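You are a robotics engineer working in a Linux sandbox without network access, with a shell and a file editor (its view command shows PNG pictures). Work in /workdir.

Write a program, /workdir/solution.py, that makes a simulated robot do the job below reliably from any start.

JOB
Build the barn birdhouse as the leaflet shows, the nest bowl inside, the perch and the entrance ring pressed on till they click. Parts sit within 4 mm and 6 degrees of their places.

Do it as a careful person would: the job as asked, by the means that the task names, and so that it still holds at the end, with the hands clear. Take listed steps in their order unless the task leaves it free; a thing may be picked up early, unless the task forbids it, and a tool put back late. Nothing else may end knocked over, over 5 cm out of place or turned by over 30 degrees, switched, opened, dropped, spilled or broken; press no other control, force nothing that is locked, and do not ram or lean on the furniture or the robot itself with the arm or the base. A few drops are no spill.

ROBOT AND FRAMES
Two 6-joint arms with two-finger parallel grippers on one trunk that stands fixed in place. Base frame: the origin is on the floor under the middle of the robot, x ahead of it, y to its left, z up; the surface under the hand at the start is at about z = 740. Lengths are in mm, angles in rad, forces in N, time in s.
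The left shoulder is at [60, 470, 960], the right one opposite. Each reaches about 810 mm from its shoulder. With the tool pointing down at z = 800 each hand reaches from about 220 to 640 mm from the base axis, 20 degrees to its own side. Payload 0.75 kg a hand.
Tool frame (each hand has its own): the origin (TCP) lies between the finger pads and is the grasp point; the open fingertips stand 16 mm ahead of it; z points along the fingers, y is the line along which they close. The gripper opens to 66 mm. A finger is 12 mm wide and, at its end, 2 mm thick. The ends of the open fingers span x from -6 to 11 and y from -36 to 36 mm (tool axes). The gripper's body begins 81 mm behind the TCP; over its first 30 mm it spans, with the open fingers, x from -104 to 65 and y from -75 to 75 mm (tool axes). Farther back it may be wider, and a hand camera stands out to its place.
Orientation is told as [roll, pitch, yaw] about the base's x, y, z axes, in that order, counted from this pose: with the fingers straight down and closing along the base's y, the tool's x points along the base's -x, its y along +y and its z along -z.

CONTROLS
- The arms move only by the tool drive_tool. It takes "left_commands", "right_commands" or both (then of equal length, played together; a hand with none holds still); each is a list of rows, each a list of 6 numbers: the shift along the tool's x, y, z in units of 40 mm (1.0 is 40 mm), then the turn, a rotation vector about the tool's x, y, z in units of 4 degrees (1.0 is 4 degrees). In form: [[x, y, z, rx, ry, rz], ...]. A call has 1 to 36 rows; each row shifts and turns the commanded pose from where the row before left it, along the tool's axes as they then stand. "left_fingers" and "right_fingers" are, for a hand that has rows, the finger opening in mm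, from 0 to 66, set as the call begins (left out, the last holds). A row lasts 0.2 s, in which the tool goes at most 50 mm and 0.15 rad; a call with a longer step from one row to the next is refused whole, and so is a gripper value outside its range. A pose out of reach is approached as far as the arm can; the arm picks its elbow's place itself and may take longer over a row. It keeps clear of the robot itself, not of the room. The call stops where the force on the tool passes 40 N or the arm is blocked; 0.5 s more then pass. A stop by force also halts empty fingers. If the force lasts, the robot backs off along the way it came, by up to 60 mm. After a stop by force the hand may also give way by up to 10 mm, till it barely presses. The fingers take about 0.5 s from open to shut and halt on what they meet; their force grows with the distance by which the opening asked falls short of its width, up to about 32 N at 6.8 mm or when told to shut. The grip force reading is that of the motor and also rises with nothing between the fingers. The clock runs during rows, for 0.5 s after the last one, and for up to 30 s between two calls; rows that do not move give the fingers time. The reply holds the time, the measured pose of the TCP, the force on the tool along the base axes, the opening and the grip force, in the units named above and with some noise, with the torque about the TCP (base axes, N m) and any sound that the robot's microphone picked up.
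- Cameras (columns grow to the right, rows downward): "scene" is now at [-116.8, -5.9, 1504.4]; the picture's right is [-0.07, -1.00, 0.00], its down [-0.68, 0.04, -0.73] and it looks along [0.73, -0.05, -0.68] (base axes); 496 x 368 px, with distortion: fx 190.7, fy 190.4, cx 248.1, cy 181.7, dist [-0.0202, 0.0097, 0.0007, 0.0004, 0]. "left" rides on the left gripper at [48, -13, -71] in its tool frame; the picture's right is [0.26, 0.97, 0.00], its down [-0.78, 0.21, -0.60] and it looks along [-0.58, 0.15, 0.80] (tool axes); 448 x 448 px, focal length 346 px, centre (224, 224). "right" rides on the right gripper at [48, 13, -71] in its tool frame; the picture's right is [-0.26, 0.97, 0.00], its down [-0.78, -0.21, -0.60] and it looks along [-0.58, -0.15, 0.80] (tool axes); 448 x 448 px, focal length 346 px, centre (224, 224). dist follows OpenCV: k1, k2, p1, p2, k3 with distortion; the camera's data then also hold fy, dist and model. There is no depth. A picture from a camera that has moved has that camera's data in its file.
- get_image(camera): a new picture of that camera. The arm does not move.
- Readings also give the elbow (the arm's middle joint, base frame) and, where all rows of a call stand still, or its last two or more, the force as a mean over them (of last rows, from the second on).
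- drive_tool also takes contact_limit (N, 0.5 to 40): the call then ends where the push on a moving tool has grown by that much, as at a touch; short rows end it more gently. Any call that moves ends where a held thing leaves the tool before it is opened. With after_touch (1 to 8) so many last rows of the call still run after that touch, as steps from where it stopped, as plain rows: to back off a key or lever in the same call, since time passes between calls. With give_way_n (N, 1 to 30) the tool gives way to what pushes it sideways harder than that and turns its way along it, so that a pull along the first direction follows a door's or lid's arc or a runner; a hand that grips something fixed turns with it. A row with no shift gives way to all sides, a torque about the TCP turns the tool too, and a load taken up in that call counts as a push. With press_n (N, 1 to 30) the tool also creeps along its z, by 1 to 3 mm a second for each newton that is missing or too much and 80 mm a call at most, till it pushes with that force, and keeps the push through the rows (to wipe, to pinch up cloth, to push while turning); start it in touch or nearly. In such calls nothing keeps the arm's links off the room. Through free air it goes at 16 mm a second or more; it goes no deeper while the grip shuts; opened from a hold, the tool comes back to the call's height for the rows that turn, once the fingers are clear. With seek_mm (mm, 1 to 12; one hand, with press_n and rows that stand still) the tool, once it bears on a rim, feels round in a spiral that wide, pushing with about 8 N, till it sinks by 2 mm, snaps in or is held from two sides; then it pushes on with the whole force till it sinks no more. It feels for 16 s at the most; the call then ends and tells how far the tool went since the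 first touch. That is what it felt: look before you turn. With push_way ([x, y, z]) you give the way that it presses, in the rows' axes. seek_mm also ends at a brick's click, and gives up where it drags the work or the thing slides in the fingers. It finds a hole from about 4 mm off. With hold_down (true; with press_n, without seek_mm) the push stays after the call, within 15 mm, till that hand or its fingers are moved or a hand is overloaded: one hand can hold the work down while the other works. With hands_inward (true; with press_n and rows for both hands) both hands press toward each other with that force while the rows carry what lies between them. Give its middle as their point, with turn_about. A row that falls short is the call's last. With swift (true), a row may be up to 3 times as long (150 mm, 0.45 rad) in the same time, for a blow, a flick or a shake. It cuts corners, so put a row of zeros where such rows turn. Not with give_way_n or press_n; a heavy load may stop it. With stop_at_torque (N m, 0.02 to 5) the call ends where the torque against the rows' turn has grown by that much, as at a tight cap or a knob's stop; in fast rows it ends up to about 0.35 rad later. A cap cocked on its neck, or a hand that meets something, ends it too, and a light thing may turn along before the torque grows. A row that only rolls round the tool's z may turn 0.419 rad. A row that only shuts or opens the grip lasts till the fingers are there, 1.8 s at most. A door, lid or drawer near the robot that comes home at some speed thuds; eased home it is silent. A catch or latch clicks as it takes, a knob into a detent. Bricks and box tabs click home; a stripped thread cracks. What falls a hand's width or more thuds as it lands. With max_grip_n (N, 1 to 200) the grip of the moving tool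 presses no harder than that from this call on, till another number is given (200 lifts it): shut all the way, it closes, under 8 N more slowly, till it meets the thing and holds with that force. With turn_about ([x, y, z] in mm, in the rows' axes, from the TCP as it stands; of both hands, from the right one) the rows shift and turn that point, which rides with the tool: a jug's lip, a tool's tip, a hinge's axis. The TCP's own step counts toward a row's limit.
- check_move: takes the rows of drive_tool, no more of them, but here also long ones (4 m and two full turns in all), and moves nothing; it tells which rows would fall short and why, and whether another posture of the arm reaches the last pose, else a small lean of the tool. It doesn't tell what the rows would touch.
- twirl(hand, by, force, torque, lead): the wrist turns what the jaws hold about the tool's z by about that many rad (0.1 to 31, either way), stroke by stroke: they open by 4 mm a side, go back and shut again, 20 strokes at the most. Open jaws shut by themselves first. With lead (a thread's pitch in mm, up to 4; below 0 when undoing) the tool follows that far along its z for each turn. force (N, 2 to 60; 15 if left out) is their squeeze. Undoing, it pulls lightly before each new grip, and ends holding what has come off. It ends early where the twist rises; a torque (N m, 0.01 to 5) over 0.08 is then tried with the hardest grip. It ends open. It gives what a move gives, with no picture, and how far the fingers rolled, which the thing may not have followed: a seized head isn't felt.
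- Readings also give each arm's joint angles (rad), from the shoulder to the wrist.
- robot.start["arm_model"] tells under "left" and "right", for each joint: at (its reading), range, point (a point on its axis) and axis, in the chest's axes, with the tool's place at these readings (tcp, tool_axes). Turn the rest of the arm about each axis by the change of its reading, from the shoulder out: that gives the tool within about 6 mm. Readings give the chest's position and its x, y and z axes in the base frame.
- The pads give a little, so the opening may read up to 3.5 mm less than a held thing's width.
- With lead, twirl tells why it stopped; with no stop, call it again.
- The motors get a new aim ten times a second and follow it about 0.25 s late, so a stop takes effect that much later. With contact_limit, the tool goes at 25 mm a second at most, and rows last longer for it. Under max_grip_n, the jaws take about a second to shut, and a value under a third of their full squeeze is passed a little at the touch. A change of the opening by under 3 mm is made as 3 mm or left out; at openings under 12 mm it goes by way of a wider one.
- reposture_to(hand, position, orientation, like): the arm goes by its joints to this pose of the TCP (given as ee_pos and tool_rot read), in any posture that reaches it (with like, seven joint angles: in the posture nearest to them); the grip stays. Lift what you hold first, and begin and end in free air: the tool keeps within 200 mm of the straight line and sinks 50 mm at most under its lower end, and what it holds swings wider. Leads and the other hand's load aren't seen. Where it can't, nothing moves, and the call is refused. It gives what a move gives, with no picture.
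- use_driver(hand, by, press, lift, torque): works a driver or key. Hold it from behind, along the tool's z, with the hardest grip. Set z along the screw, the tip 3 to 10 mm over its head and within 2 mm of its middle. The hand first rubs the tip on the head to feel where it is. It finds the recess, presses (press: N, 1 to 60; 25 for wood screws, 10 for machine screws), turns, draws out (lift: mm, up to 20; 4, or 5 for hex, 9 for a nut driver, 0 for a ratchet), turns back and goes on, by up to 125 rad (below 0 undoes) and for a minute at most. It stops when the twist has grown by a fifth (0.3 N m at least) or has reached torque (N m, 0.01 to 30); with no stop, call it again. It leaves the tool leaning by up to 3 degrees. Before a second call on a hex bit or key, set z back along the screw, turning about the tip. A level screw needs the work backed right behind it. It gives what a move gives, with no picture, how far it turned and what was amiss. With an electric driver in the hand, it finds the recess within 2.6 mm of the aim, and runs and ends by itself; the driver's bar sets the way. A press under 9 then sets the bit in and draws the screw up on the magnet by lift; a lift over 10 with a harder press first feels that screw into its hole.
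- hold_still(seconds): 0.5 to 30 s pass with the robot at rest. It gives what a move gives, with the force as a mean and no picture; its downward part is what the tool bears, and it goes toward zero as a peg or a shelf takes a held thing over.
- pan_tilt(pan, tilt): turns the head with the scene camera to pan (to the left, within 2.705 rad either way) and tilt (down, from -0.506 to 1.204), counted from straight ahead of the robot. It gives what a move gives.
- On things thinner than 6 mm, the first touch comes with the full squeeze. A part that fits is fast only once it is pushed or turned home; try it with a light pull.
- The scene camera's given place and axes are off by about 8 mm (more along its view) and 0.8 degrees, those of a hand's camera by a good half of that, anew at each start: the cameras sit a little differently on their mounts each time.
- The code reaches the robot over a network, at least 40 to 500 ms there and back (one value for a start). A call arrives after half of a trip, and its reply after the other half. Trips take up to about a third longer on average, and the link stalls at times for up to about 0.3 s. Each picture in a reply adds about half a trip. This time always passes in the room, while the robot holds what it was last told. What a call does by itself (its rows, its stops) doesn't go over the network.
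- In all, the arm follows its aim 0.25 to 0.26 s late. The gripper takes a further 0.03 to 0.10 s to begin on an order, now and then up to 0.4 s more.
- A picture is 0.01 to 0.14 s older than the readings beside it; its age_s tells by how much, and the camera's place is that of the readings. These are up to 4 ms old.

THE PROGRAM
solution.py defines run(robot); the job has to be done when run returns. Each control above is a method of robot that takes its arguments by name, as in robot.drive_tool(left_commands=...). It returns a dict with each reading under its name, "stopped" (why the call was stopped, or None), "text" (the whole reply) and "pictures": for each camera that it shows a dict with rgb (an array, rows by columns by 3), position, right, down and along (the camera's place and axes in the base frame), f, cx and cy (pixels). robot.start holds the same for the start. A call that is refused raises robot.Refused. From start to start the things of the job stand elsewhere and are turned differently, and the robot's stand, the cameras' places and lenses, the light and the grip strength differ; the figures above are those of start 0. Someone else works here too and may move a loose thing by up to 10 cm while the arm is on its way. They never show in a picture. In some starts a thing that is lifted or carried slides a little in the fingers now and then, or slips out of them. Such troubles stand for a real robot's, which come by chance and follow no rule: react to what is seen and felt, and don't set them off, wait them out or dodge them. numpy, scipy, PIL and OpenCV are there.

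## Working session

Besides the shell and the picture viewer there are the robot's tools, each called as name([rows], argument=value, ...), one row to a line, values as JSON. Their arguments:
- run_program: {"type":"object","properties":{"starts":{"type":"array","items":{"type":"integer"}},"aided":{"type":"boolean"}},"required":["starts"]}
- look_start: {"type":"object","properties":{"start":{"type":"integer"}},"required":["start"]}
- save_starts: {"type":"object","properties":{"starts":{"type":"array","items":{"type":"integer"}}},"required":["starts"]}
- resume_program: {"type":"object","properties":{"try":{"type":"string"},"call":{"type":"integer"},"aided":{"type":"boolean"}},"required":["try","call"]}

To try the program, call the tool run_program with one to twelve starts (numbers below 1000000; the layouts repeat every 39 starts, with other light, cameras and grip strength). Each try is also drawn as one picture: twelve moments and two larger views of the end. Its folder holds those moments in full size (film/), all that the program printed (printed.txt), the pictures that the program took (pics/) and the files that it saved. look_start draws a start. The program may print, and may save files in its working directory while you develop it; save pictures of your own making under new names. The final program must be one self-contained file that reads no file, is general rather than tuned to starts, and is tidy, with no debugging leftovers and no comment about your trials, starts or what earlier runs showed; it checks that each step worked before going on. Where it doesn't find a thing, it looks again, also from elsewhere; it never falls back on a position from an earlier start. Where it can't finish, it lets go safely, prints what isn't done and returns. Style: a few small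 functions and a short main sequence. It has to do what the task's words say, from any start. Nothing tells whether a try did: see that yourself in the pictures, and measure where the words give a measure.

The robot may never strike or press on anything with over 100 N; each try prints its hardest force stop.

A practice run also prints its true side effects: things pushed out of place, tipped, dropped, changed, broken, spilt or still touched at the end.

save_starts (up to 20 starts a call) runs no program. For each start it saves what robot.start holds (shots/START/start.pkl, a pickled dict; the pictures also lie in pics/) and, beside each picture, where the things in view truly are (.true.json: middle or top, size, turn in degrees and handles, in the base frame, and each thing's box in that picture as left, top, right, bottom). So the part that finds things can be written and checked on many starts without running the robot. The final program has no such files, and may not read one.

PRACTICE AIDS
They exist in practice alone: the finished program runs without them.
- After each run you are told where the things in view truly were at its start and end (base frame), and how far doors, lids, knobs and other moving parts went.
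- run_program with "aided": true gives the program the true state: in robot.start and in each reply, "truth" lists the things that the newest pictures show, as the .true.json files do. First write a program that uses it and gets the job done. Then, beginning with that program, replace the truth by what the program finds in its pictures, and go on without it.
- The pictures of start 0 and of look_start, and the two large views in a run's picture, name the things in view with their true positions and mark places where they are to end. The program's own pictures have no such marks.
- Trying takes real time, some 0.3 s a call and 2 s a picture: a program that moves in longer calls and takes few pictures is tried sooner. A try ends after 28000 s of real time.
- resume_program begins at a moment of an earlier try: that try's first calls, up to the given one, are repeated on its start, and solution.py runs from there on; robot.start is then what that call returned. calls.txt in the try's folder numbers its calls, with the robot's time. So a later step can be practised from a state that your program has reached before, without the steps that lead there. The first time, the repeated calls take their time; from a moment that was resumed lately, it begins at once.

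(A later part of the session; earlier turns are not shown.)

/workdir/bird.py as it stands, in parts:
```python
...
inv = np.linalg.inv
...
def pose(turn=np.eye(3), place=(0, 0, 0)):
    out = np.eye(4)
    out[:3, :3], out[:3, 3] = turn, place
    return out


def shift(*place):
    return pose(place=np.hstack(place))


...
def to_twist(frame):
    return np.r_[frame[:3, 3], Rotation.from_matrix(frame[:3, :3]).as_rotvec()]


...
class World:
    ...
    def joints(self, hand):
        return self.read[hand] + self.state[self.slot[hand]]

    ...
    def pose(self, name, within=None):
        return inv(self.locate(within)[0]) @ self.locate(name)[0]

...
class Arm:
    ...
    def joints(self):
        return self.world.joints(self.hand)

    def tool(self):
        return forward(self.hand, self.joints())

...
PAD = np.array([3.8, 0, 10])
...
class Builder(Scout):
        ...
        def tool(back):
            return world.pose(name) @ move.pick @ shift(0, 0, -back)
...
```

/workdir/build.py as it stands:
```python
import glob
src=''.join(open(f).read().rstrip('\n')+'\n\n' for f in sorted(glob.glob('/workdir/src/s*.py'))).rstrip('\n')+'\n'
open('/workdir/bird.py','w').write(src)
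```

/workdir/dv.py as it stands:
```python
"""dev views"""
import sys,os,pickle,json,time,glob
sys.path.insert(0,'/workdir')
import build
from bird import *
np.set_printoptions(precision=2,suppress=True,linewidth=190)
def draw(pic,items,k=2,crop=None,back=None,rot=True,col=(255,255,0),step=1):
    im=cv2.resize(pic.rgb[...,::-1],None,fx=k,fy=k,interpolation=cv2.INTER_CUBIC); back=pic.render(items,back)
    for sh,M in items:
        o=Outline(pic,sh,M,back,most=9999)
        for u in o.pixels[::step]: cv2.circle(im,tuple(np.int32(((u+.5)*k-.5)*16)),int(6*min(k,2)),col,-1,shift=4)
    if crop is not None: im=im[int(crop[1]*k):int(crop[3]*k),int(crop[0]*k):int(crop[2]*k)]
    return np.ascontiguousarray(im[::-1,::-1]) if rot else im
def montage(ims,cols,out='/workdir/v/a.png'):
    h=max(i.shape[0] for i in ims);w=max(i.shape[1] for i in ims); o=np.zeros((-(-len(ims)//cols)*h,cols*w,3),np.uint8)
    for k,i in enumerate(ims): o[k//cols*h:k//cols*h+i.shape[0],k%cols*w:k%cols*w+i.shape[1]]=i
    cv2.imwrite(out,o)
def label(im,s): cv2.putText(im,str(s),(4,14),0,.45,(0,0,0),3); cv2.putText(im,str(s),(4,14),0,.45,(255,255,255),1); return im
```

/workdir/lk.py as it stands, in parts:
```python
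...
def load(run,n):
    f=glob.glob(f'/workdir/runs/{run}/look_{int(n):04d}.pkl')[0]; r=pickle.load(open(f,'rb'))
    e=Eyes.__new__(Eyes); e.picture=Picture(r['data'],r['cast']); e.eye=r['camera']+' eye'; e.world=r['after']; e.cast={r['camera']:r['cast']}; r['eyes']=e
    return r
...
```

```bash
cd /workdir; for s in 2 10; do echo; grep -v " ok q" runs/011_start$s/log.txt | cut -c1-260 | grep -v "^\[.*\] [a-z ]* \[ *[-0-9]" ; tail -22 runs/011_start$s/log.txt | grep " ok q"; done
```

```text
[4 9s]     s spot board: [499. -22. 746.] yaw -0 (0.3s)
[4 9s]     s spot floor: [474. -26. 772.] yaw -90 (0.7s)
[6 15s]     l near wall: NO q0.30 n287 s3.1 d4.1/0.2
[23 80s]     r vane: NO q0.26 n31 s0.2 d0.1/0.0
[32 104s]     r spot bowl: [ 412. -158.  746.] yaw 4 (0.1s)
[35 115s]     l spot beam: [473. 170. 749.] yaw 24 (2.3s)
[35 115s]     l spot hat: [344. 299. 742.] yaw 0 (0.3s)
[35 115s]     l spot cupola: [362. 362. 744.] yaw 73 (0.3s)
[38 129s]     r second panel: NO q0.74 n11 s2.0 d1.6/0.3
[38 129s]     r spot ring: [ 496. -309.  752.] yaw 0 (0.2s)
[38 129s]     r spot perch: [ 367. -332.  752.] yaw 162 (0.6s)
[38 129s] == checkpoint surveyed
[38 129s] plan floor right 12.0 lean 20.0 rock 0.0
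[49 150s]   !! drive_tool stopped in row 1 (right hand): the force on the tool passed its limit at 43 N (the readings are from after the stop); the commanded pose is now the measured one None time: 149.9 | left_ee_pos: [247.8, 419.4, 1061.5] | left_tool_rot: [
[49 150s] Traceback (most recent call last):
  File "solution.py", line 8, in run
    b.prepare(); checkpoint(b,'prepared')
    ~~~~~~~~~^^
  File "/workdir/bird.py", line 1418, in prepare
    self.pick("floor", move)
    ~~~~~~~~~^^^^^^^^^^^^^^^
  File "/workdir/bird.py", line 1356, in pick
    arm.settle(tool(0), PAD, 1)
    ~~~~~~~~~~^^^^^^^^^^^^^^^^^
  File "/workdir/bird.py", line 853, in settle
    self.send(self.lead(joints))
    ~~~~~~~~~^^^^^^^^^^^^^^^^^^^
  File "/workdir/bird.py", line 820, in send
    raise Trouble(f"the {self.hand} arm was stopped")
bird.Trouble: the right arm was stopped

[49 150s] == checkpoint 
[41 142s]     r floor: ok q0.64 n350 s1.3 d0.6/0.3
[43 144s]     r floor: ok q0.59 n287 s0.7 d0.3/0.1

[4 9s]     s spot board: [516. -26. 746.] yaw -0 (0.3s)
[4 9s]     s spot floor: [489. -31. 772.] yaw -90 (0.8s)
[23 86s]     r vane: NO q0.29 n126 s0.6 d0.3/0.0
[32 110s]     r spot cupola: [445. 171. 746.] yaw -1 (0.2s)
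[35 122s]     l cupola: NO q0.17 n146 s2.5 d1.5/0.4
[35 122s]     l spot beam: [437. 255. 750.] yaw 1 (2.6s)
[35 122s]     l spot hat: [336. 353. 747.] yaw 71 (0.4s)
[38 136s]     r second panel: NO q0.31 n14 s0.5 d0.4/0.0
[38 136s]     r spot ring: [ 333. -260.  754.] yaw 0 (0.1s)
[38 136s]     r spot perch: [ 512. -313.  752.] yaw 134 (0.7s)
[43 151s]     l cupola: NO q0.18 n137 s1.6 d0.5/0.5
[46 163s]     r first panel: NO q0.56 n9 s1.2 d0.3/0.1
[46 163s]     r spot bowl: [ 392. -177.  747.] yaw -1 (0.2s)
[46 163s] == checkpoint surveyed
[46 163s] plan floor left 12.0 lean 20.0 rock 0.0
[59 184s] gripped floor 27.0 [ 0.39  2.51  0.48 -0.39  0.12  0.47]
[61 186s] in hand floor 27.0 [-1.34 -2.73 -0.52  1.07  1.69 -0.05]
[62 194s]   !! drive_tool stopped in row 36 (left hand): the force on the tool passed its limit at 40 N (the readings are from after the stop); the commanded pose is now the measured one None time: 194.3 | left_ee_pos: [394.7, -13.8, 798.6] | left_tool_rot: [0
[62 194s] Traceback (most recent call last):
  File "solution.py", line 8, in run
    b.prepare(); checkpoint(b,'prepared')
    ~~~~~~~~~^^
  File "/workdir/bird.py", line 1419, in prepare
    self.set_down(move.hand, "floor", self.site)
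    ~~~~~~~~~~~~~^^^^^^^^^^^^^^^^^^^^^^^^^^^^^^^
  File "/workdir/bird.py", line 1384, in set_down
    arm.travel(backward(hand, tool(32)))
    ~~~~~~~~~~^^^^^^^^^^^^^^^^^^^^^^^^^^
  File "/workdir/bird.py", line 874, in travel
    self.follow(np.vstack([rows[:-1], ease]), fingers)
    ~~~~~~~~~~~^^^^^^^^^^^^^^^^^^^^^^^^^^^^^^^^^^^^^^^
  File "/workdir/bird.py", line 837, in follow
    self.send(commands + commands[-1:] * (len(rows) > 2), fingers)
    ~~~~~~~~~^^^^^^^^^^^^^^^^^^^^^^^^^^^^^^^^^^^^^^^^^^^^^^^^^^^^^
  File "/workdir/bird.py", line 820, in send
    raise Trouble(f"the {self.hand} arm was stopped")
bird.Trouble: the left arm was stopped

[62 194s] == checkpoint 
```

View /workdir/runs/011_start10/film.png

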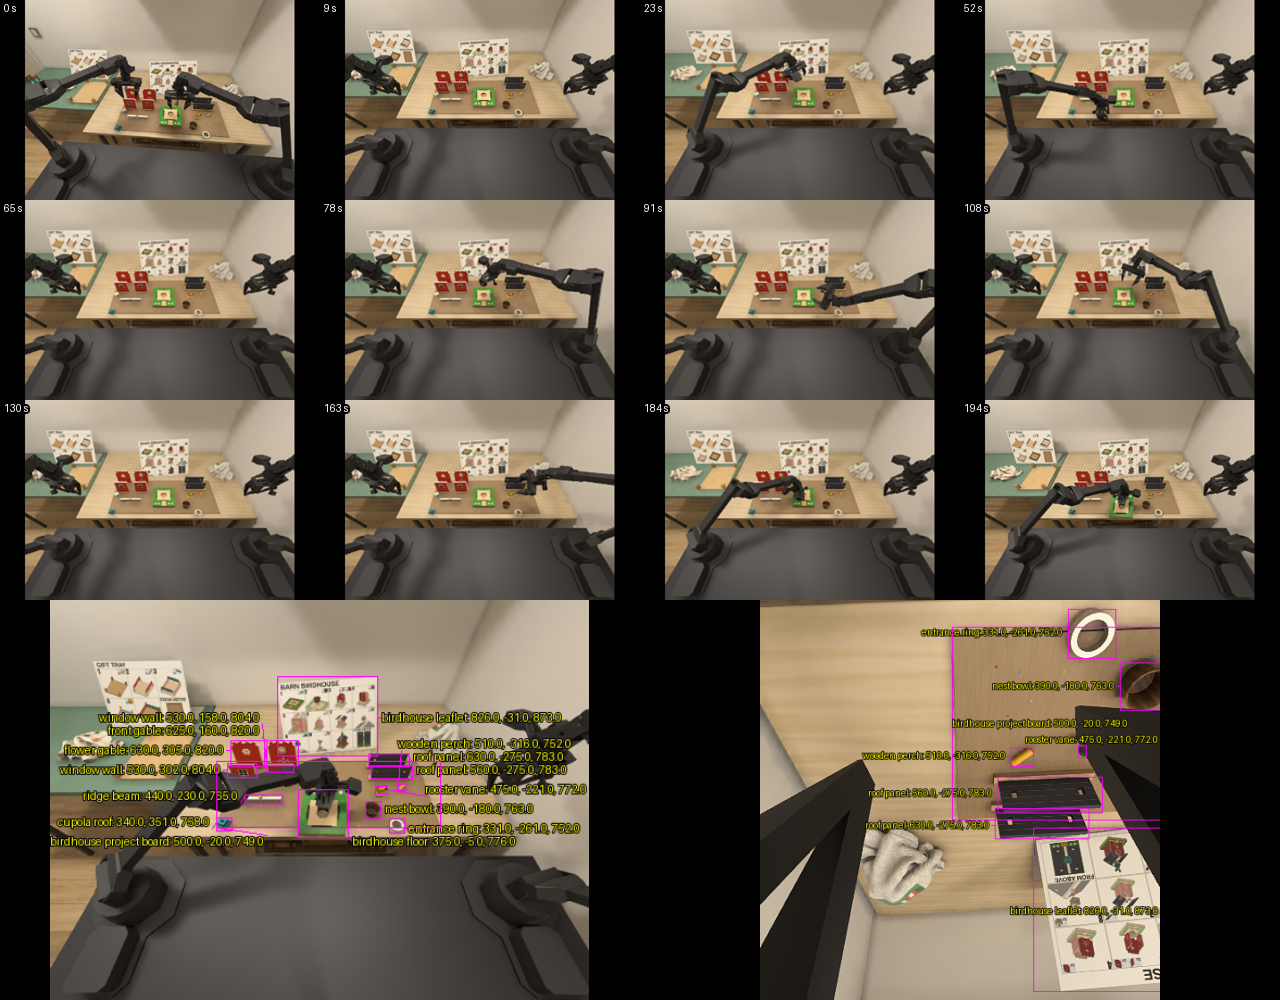

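```bash
cd /workdir && tail -8 runs/011_start2/calls.txt | cut -c1-400; cat > t2.py <<'E'
from dv import *
import devrun
for run,n in (('011_start2',49),('011_start10',62)):
    b=pickle.load(open(f'runs/{run}/ck_{n:04d}.pkl','rb'))
    for h,a in b.arms.items():
        if a.reply['stopped'] and h in a.reply['stopped']:
            print(a.reply['text'][:1100]); print(a.joints(),a.lags*1000); print(to_twist(inv(b.world.pose('floor'))@a.tool()@shift(PAD)))
E
python t2.py
```

```text
42 144.1 s drive_tool
43 144.2 s get_image
44 145.7 s drive_tool
45 146.6 s drive_tool
46 147.3 s drive_tool
47 148.1 s drive_tool
48 148.8 s drive_tool
49 149.9 s drive_tool
time: 149.9
left_ee_pos: [247.8, 419.4, 1061.5]
left_tool_rot: [-0.047, -0.169, -0.223]
left_ft_force: [-0.1, 0.0, -1.9]
left_moment: [-0.06, -0.1, -0.01]
left_gripper_width: 66.0
left_gripper_force: 0.1
left_joint angles: [0.213, -0.665, 0.0, 2.15, 0.049, 1.487, -0.016]
left_elbow: [-75.0, 499.1, 1233.2]
right_ee_pos: [470.4, -45.4, 789.1]
right_tool_rot: [-0.105, 0.335, 3.023]
right_ft_force: [-3.6, -3.7, 3.8]
right_moment: [0.07, -0.08, 0.04]
right_gripper_width: 35.9
right_gripper_force: 0.0
right_joint angles: [0.876, 0.864, 0.0, 1.166, -0.291, 0.857, -2.0]
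right_elbow: [231.1, -265.1, 1109.8]
right joints allow a turn about the tool's z of: [5.061, -1.047]
chest position: [-0.0, 0.1, 960.0]
chest axes: [[1.0, 0.0, 0.0001], [0.0, 1.0, 0.0], [-0.0001, 0.0, 1.0]]
head pan, tilt: [0.0, 0.901]
stops so far: 1, the hardest at 43 N
stopped in row 1 (right hand): the force on the tool passed its limit at 43 N (the readings are from after the stop); the commanded pose is now the measured one
[ 0.88  1.07  0.96 -0.34  0.89 -2.08] [[ -1.88 -17.81  -6.99  -5.84 -10.34  -0.95]
 [  3.51  13.28   1.27  -0.2    2.89  10.09]]
[25.96 -0.11  8.25 -2.01 -2.03 -0.35]
time: 194.3
left_ee_pos: [394.7, -13.8, 798.6]
left_tool_rot: [0.171, 0.03, -1.691]
left_ft_force: [-3.1, 3.4, -2.2]
left_moment: [-0.01, -0.17, -0.02]
left_gripper_width: 27.0
left_gripper_force: 32.1
left_joint angles: [1.018, 0.981, 0.0, 0.867, -0.164, 1.215, -0.627]
left_elbow: [208.1, 230.0, 1077.1]
right_ee_pos: [250.2, -419.8, 1061.7]
right_tool_rot: [0.036, -0.178, 0.248]
right_ft_force: [-0.7, -0.4, -2.1]
right_moment: [0.09, -0.1, -0.01]
right_gripper_width: 65.9
right_gripper_force: 0.1
right_joint angles: [0.215, -0.663, 0.0, 2.15, 0.044, 1.477, -0.037]
right_elbow: [-74.0, -499.0, 1233.0]
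left joints allow a turn about the tool's z of: [2.443, -3.665]
chest position: [0.1, 0.1, 960.0]
chest axes: [[1.0, 0.0, -0.0001], [0.0, 1.0, 0.0], [0.0001, 0.0, 1.0]]
head pan, tilt: [0.0, 0.899]
stops so far: 1, the hardest at 40 N
stopped in row 36 (left hand): the force on the tool passed its limit at 40 N (the readings are from after the stop); the commanded pose is now the measured one
[-0.99  1.17  0.68  0.12  1.23  0.63] [[ -3.05 -11.9   -5.79  -1.51 -10.31  -6.25]
 [ -8.69   8.35   3.31   9.81   3.77  -3.8 ]]
[  1.42 -36.04  -2.52   3.08  -0.01   0.5 ]
```

```bash
cd /workdir && python lk.py 011_start10 32 35 61 011_start2 35 41 43
```

```text
(no output)
```

View /workdir/v/a.png

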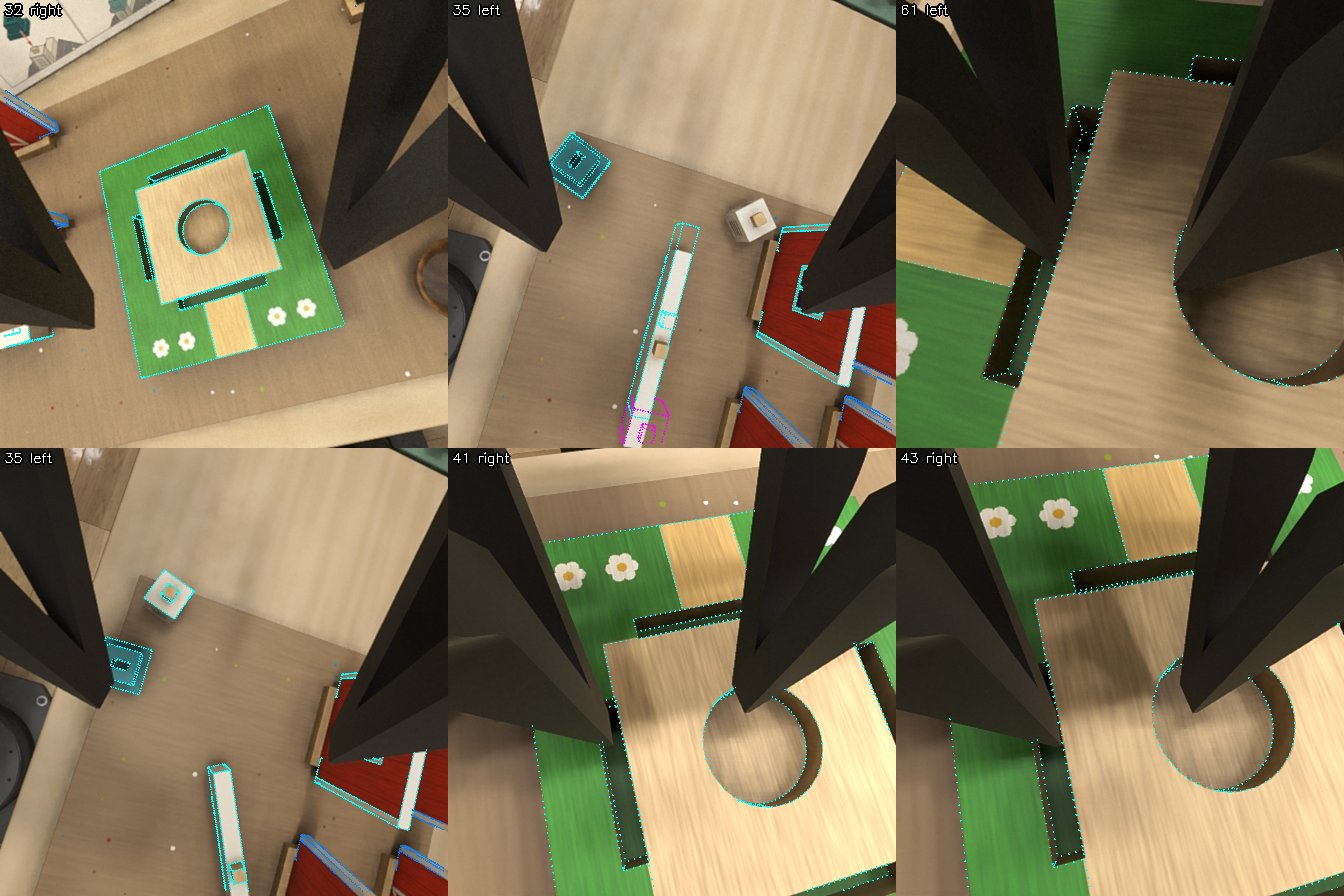

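```bash
cd /workdir && ls && wc -l src/*.py
```

```text
__pycache__
bird.py
build.py
dev.py
devrun.py
dv.py
kin.py
ld.py
lk.py
pics
plan39.py
runs
shapes0.py
shots
solution.py
src
st.py
start0
t1.py
t2.py
tab.py
tab2.py
tr.py
tune.py
up.py
v
vis0.py
   77 src/s1_geometry.py
  230 src/s2_shapes.py
  216 src/s3_vision.py
   70 src/s4_kinematics.py
  123 src/s5_world.py
  180 src/s6_arm.py
  147 src/s7_eyes.py
  185 src/s8_plan.py
   74 src/s9_scout.py
  202 src/sa_build.py
 1504 total
```

```bash
cd /workdir && cat src/s1_geometry.py src/s2_shapes.py
```

```text
"""Builds the barn birdhouse with two arms and their hand cameras."""
import contextlib
import copy
import functools
import heapq
import itertools

import cv2
import numpy as np
from scipy.spatial.transform import Rotation

# ---------------------------------------------------------------- geometry

EYE = np.eye(4)
X, Y, Z = np.eye(3)
norm = np.linalg.norm
inv = np.linalg.inv


class Trouble(Exception):
    """A step did not work out."""


def pose(turn=np.eye(3), place=(0, 0, 0)):
    out = np.eye(4)
    out[:3, :3], out[:3, 3] = turn, place
    return out


def shift(*place):
    return pose(place=np.hstack(place))


def spin(axis, degrees):
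    return pose(Rotation.from_rotvec(np.radians(degrees) * unit(axis)).as_matrix())


def unit(vector):
    return np.asarray(vector, float) / (norm(vector, axis=-1, keepdims=True) + 1e-12)


def carry(frame, points):
    return np.asarray(points, float) @ frame[:3, :3].T + frame[:3, 3]


def to_pose(twist):
    return pose(cv2.Rodrigues(np.array(twist[3:], float))[0], twist[:3])


def to_twist(frame):
    return np.r_[frame[:3, 3], Rotation.from_matrix(frame[:3, :3]).as_rotvec()]


def about(point, motion):
    return shift(point) @ motion @ shift(-np.asarray(point, float))


def adjoint(frame):
    """Maps a small motion given in the frame to the same motion in its parent."""
    turn = frame[:3, :3]
    return np.block([[turn, np.cross(frame[:3, 3], turn.T).T], [np.zeros((3, 3)), turn]])


def gap(first, second):
    """Distance (mm) and angle (degrees) between two poses."""
    twist = to_twist(inv(first) @ second)
    return norm(twist[:3]), np.degrees(norm(twist[3:]))


def between(first, second, share):
    return first @ to_pose(to_twist(inv(first) @ second) * share)


def spread(mm, degrees):
    """Covariance of a pose from its standard deviations."""
    return np.diag(np.r_[np.ones(3) * mm, np.ones(3) * np.radians(degrees)] ** 2)


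# ---------------------------------------------------------------- the kit's shapes

UPRIGHT = spin(X, 90)
SLOPE = 30
EAVE = np.array([58, 105.4])
UPHILL = np.array([-np.cos(np.radians(SLOPE)), np.sin(np.radians(SLOPE))])
OUTWARD = np.array([UPHILL[1], -UPHILL[0]])
NOTCH, HOLE, PEG, TAB = 123.5, 88.3, 46.3, 12.6


def rect(width, height, x=0, y=0):
    return np.array([[-1, -1], [1, -1], [1, 1], [-1, 1]]) * [width / 2, height / 2] + [x, y]


def circle(radius, x=0, y=0, corners=28):
    angle = np.arange(corners) * 2 * np.pi / corners
    return np.c_[x + radius * np.cos(angle), y + radius * np.sin(angle)]


def mirrored(half):
    return np.vstack([half, (np.array(half) * [-1, 1])[::-1]])


def level(outline, z):
    return np.c_[outline, np.full(len(outline), float(z))]


class Shape:
    """Painted faces and sampled edges for the cameras, boxes for clearance."""

    def __init__(self, *boxes):
        self.faces, self.edges = [], np.zeros((0, 3, 3))
        self.boxes = np.array(boxes, float).reshape(-1, 2, 3)

    def edge(self, start, end, facing=np.zeros(3)):
        count = max(1, round(norm(end - start) / 2))
        points = start + np.outer((np.arange(count) + .5) / count, end - start)
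        rows = np.stack(np.broadcast_arrays(points, unit(end - start), facing), 1)
        self.edges = np.concatenate([self.edges, rows])

    def loop(self, corners):
        for start, end in zip(corners, np.roll(corners, -1, 0)):
            self.edge(start, end)
        return self

    def face(self, outline, z, paint, frame=EYE, holes=()):
        loops = [carry(frame, level(loop, z)) for loop in [outline, *holes]]
        self.faces.append((loops, paint))
        for corners in loops:
            self.loop(corners)
        return self

    def skirt(self, low, high, paint, frame=EYE):
        low, high = carry(frame, low), carry(frame, high)
        for i in range(len(low)):
            self.faces.append(([np.array([low[i - 1], low[i], high[i], high[i - 1]])], paint))
            before, after = unit(low[i - 1] - low[i - 2]), unit(low[i] - low[i - 1])
            rounded = before @ after > .9
            facing = unit(np.cross(before + after, high[i - 1] - low[i - 1]))
            self.edge(low[i - 1], high[i - 1], facing * rounded)
        return self

    def prism(self, outline, z0, z1, paint, side=None, frame=EYE, holes=(), ends=((), ())):
        self.face(outline, z0, paint, frame, [*holes, *ends[0]])
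        self.face(outline, z1, paint, frame, [*holes, *ends[1]])
        for loop in [outline, *holes]:
            self.skirt(level(loop, z0), level(loop, z1), side or paint, frame)
        return self

    def pit(self, outline, z0, z1, paint):
        return self.skirt(level(outline, z0), level(outline, z1), paint).face(outline, z1, paint)

    def decal(self, outline, paint, layer=1, holes=()):
        for side in (-1, 1):
            self.face(outline, side * (4 + .03 * layer), paint, UPRIGHT, holes)
        return self

    def hull(self):
        """Points on the boxes' surfaces, to test the clearance of a carried part."""
        grids = [itertools.product(*[np.linspace(a, b, 2 + int((b - a) / 14)) for a, b in box.T])
                 for box in self.boxes]
        return np.array(list(itertools.chain(*grids)))


def floor_shape():
    slots = [rect(72.7, 8.7, 0, s * 54) for s in (-1, 1)] + [rect(8.7, 56.7, s * 54) for s in (-1, 1)]
    shape = Shape([(-80, -100, -26), (80, 80, 0)])
    lawn, seat = rect(160, 180, 0, -10), circle(22.6)
    shape.face(lawn, 0, "green", holes=slots + [seat]).pit(lawn, 0, -26, "wood")
    for slot in slots:
        shape.pit(slot, 0, -13, "shade")
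    shape.pit(seat, 0, -13.5, "wood").face(rect(100, 100), .03, "wood", holes=[seat])
    return shape.face(rect(32, 41.6, 0, -79.2), .03, "wood")


def wall_shape():
    outline = mirrored([(27, -TAB), (28, 1 - TAB), (28, 0), (49.5, 0), (49.5, 103.5)])
    shape = Shape([(-49.5, -4, 0), (49.5, 4, 103.5)], [(-28, -4, -TAB), (28, 4, 0)])
    shape.prism(outline, -4, 4, "red", "white", UPRIGHT).decal(rect(35, 35, 0, 60.4), "white")
    for a in (-1, 1):
        shape.decal(rect(4.2, 103.5, a * 47.4, 51.75), "white")
        for b in (-1, 1):
            shape.decal(rect(14, 14, a * 8, 60.4 + b * 8), "navy", 2)
    return shape


def gable_shape(front):
    roof = [(0, 0), (17, 0), (17, 10), (18, 11), (31.7, 11), (32.7, 10), (32.7, 0), (58.3, 0)]
    half = [(35, -TAB), (36, 1 - TAB), (36, 0), (58, 0)]
    half += [EAVE + s * UPHILL + h * OUTWARD for s, h in roof] + [(7.5, NOTCH)]
    boxes = [[(-58, -4, 0), (58, 4, 108)], [(-36, -4, -TAB), (36, 4, 0)], [(-48, -4, 108), (48, 4, NOTCH)],
             [(7.5, -4, NOTCH), (40, 4, 133)], [(-40, -4, NOTCH), (-7.5, 4, 133)]]
    if front:
        boxes += [[(-16, -10, HOLE - 16), (16, -4, HOLE + 16)], [(-3, -13, PEG - 3), (3, -4, PEG + 3)]]
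    holes = [circle(14, 0, HOLE)] if front else []
    shape = Shape(*boxes).prism(mirrored(half), -4, 4, "red", "white", UPRIGHT, holes)
    for side in (-1, 1):
        shape.decal(rect(4.6, 104, side * 55.7, 52), "white")
    if front:
        shape.prism(circle(17.1, 0, HOLE), 4.03, 10, "wood", frame=UPRIGHT, holes=holes)
        shape.prism(circle(3, 0, PEG, 16), 4.03, 12.8, "wood", frame=UPRIGHT)
    return shape


def panel_shape():
    holes = [rect(9.7, 16.3, side * 54.2, 4.2) for side in (-1, 1)]
    return Shape([(-76, -4, -37), (76, 4, 37)]).prism(rect(152, 74), -4, 4, "navy", None, UPRIGHT, holes)


def beam_shape():
    shape = Shape([(-7, -76, 0), (7, 76, 24)], [(-7, -49, -4), (7, 49, 0)], [(-5, -5, 24), (5, 5, 35)])
    shape.prism(rect(14, 152), 0, 24, "white").pit(rect(14, 98), 0, -4, "white")
    return shape.prism(rect(10, 10), 24.03, 35, "wood")


def cupola_shape():
    socket = rect(10.8, 10.8)
    shape = Shape([(-14, -14, 0), (14, 14, 28)], [(-5, -5, 28), (5, 5, 35)])
    shape.prism(rect(28, 28), 0, 28, "white", ends=([socket], [])).pit(socket, 0, 11, "shade")
    return shape.prism(rect(10, 10), 28.03, 35, "wood")


def hat_shape():
    socket, slot = rect(10.6, 10.6), rect(12.8, 6.6)
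    shape = Shape([(-19, -19, 0), (19, 19, 7.5)], [(-13, -13, 7.5), (13, 13, 23.5)])
    shape.prism(rect(38, 38), 0, 7.5, "teal", ends=([socket], [])).pit(socket, 0, 7.5, "deep")
    shape.prism(rect(26, 26), 7.53, 23.5, "teal", ends=([], [slot]))
    return shape.pit(slot, 23.5, 10.5, "deep")


def vane_shape():
    outline = [(4.2, -12.7), (6, -10.9), (6, 0), (9, 0), (9, 3.7), (7, 6.7), (16.5, 14.8), (17.8, 29),
               (23.6, 31.7), (16.7, 40.3), (11.5, 40.5), (7, 33), (4.2, 23.5), (-6, 24), (-13, 33),
               (-17.5, 38.7), (-25.4, 32.5), (-23.7, 18.3), (-14.8, 13.4), (-7, 6.7), (-9, 3.7), (-9, 0),
               (-6, 0), (-6, -10.9), (-4.2, -12.7)]
    shape = Shape([(-25, -3, 13), (23, 3, 40)], [(-9, -3, 0), (9, 3, 13)], [(-6, -3, -12.7), (6, 3, 0)])
    return shape.prism(np.array(outline), -3, 3, "yellow", frame=UPRIGHT)


def ring_shape():
    shape = Shape([(-24, -10, -6), (24, 10, 6)], [(-10, -24, -6), (10, 24, 6)], [(-18, -18, -6), (18, 18, 6)])
    return shape.prism(circle(24), -6, 6, "white", holes=[circle(17.3)])


def perch_shape():
    rim, socket, cap = circle(6.5, corners=20), circle(3.3, corners=16), circle(5, corners=20)
    shape = Shape([(-6, -6, -18), (6, 6, 18)]).face(rim, -18, "yellow", holes=[socket])
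    shape.skirt(level(rim, -18), level(rim, 16.5), "yellow").pit(socket, -18, -8, "ochre")
    return shape.skirt(level(rim, 16.5), level(cap, 18), "yellow").face(cap, 18, "yellow")


def bowl_shape():
    foot, rim = circle(21.3), circle(26.6)
    shape = Shape([(-26, -12, 13), (26, 12, 34)], [(-12, -26, 13), (12, 26, 34)], [(-20, -20, 0), (20, 20, 34)])
    shape.skirt(level(foot, 13), level(foot, 0), "brown").face(circle(18.7), 3, "lining")
    return shape.skirt(level(foot, 13), level(rim, 34), "brown").loop(level(rim, 34))


def finger_section(opening, side, z):
    """The four corners of a finger's cross-section at z in the tool's frame."""
    share = (16 - z) / 51
    back, front, inner, outer = np.array([-1.2, 8.8, 0, 1.8]) + share * np.array([-18.2, 10.1, 4.9, 22.6])
    corners = np.array([(back, inner), (front, inner), (front, outer), (back, outer)])
    return level((corners + [0, opening / 2]) * [1, side], z)


def fingers_shape(opening):
    shape = Shape()
    for side in (-1, 1):
        tip, middle, root = [finger_section(opening, side, z) for z in (16, -30, -62)]
        shape.skirt(tip, middle, "black").face(tip[:, :2], 16, "black")
        shape.faces += Shape().skirt(middle, root, "black").faces
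    return shape


def board_shape():
    """The project board with its racks, and the leaflet behind it."""
    shape = Shape([(-170, -400, -6), (170, 400, 0)]).face(rect(340, 800), 0, "board")
    for name, size in RACKS.items():
        x, y = RACKED[name][:2, 3]
        shape.prism(rect(*size, x, y), .03, 12, "wood")
        shape.boxes = np.r_[shape.boxes, [level(rect(*size, x, y), 0)[[0, 2]] + [[0, 0, 0], [0, 0, 12]]]]
    steps = [[(200 + 28 * k, -330, 67 * k - 6), (400, 300, 67 * k + 61)] for k in range(4)]
    shape.boxes = np.r_[shape.boxes, steps]
    return shape


def stock_shape():
    """Walls and gables as they stand in their racks."""
    shape = Shape()
    for name in ("near wall", "far wall", "flower gable", "front gable"):
        part, frame = SHAPES[name], RACKED[name]
        shape.faces += [([carry(frame, loop) for loop in loops], paint) for loops, paint in part.faces]
        shape.edges = np.r_[shape.edges, part.edges @ frame[:3, :3].T + np.outer([1, 0, 0], frame[:3, 3])]
    return shape


TABLE, BOARD = 740, 746
RACKED = {name: shift(x, y, z) @ spin(Z, yaw) for name, x, y, z, yaw in [
    ("far wall", 30, 322, TAB, -90), ("near wall", 30, 178, TAB, -90),
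    ("flower gable", 130, 325, TAB, -90), ("front gable", 130, 180, TAB, -90),
    ("first panel", 60, -255, 37, -90), ("second panel", 130, -255, 37, -90), ("vane", -25, -202, 12.7, 90)]}
RACKS = {"far wall": (20, 68), "near wall": (20, 68), "flower gable": (20, 84), "front gable": (20, 84),
         "first panel": (20, 164), "second panel": (20, 164), "vane": (18, 24)}
SHAPES = {
    "floor": floor_shape(), "bowl": bowl_shape(), "far wall": wall_shape(), "near wall": wall_shape(),
    "flower gable": gable_shape(False), "front gable": gable_shape(True), "perch": perch_shape(),
    "ring": ring_shape(), "beam": beam_shape(), "first panel": panel_shape(), "second panel": panel_shape(),
    "cupola": cupola_shape(), "hat": hat_shape(), "vane": vane_shape(), "board": board_shape()}
```

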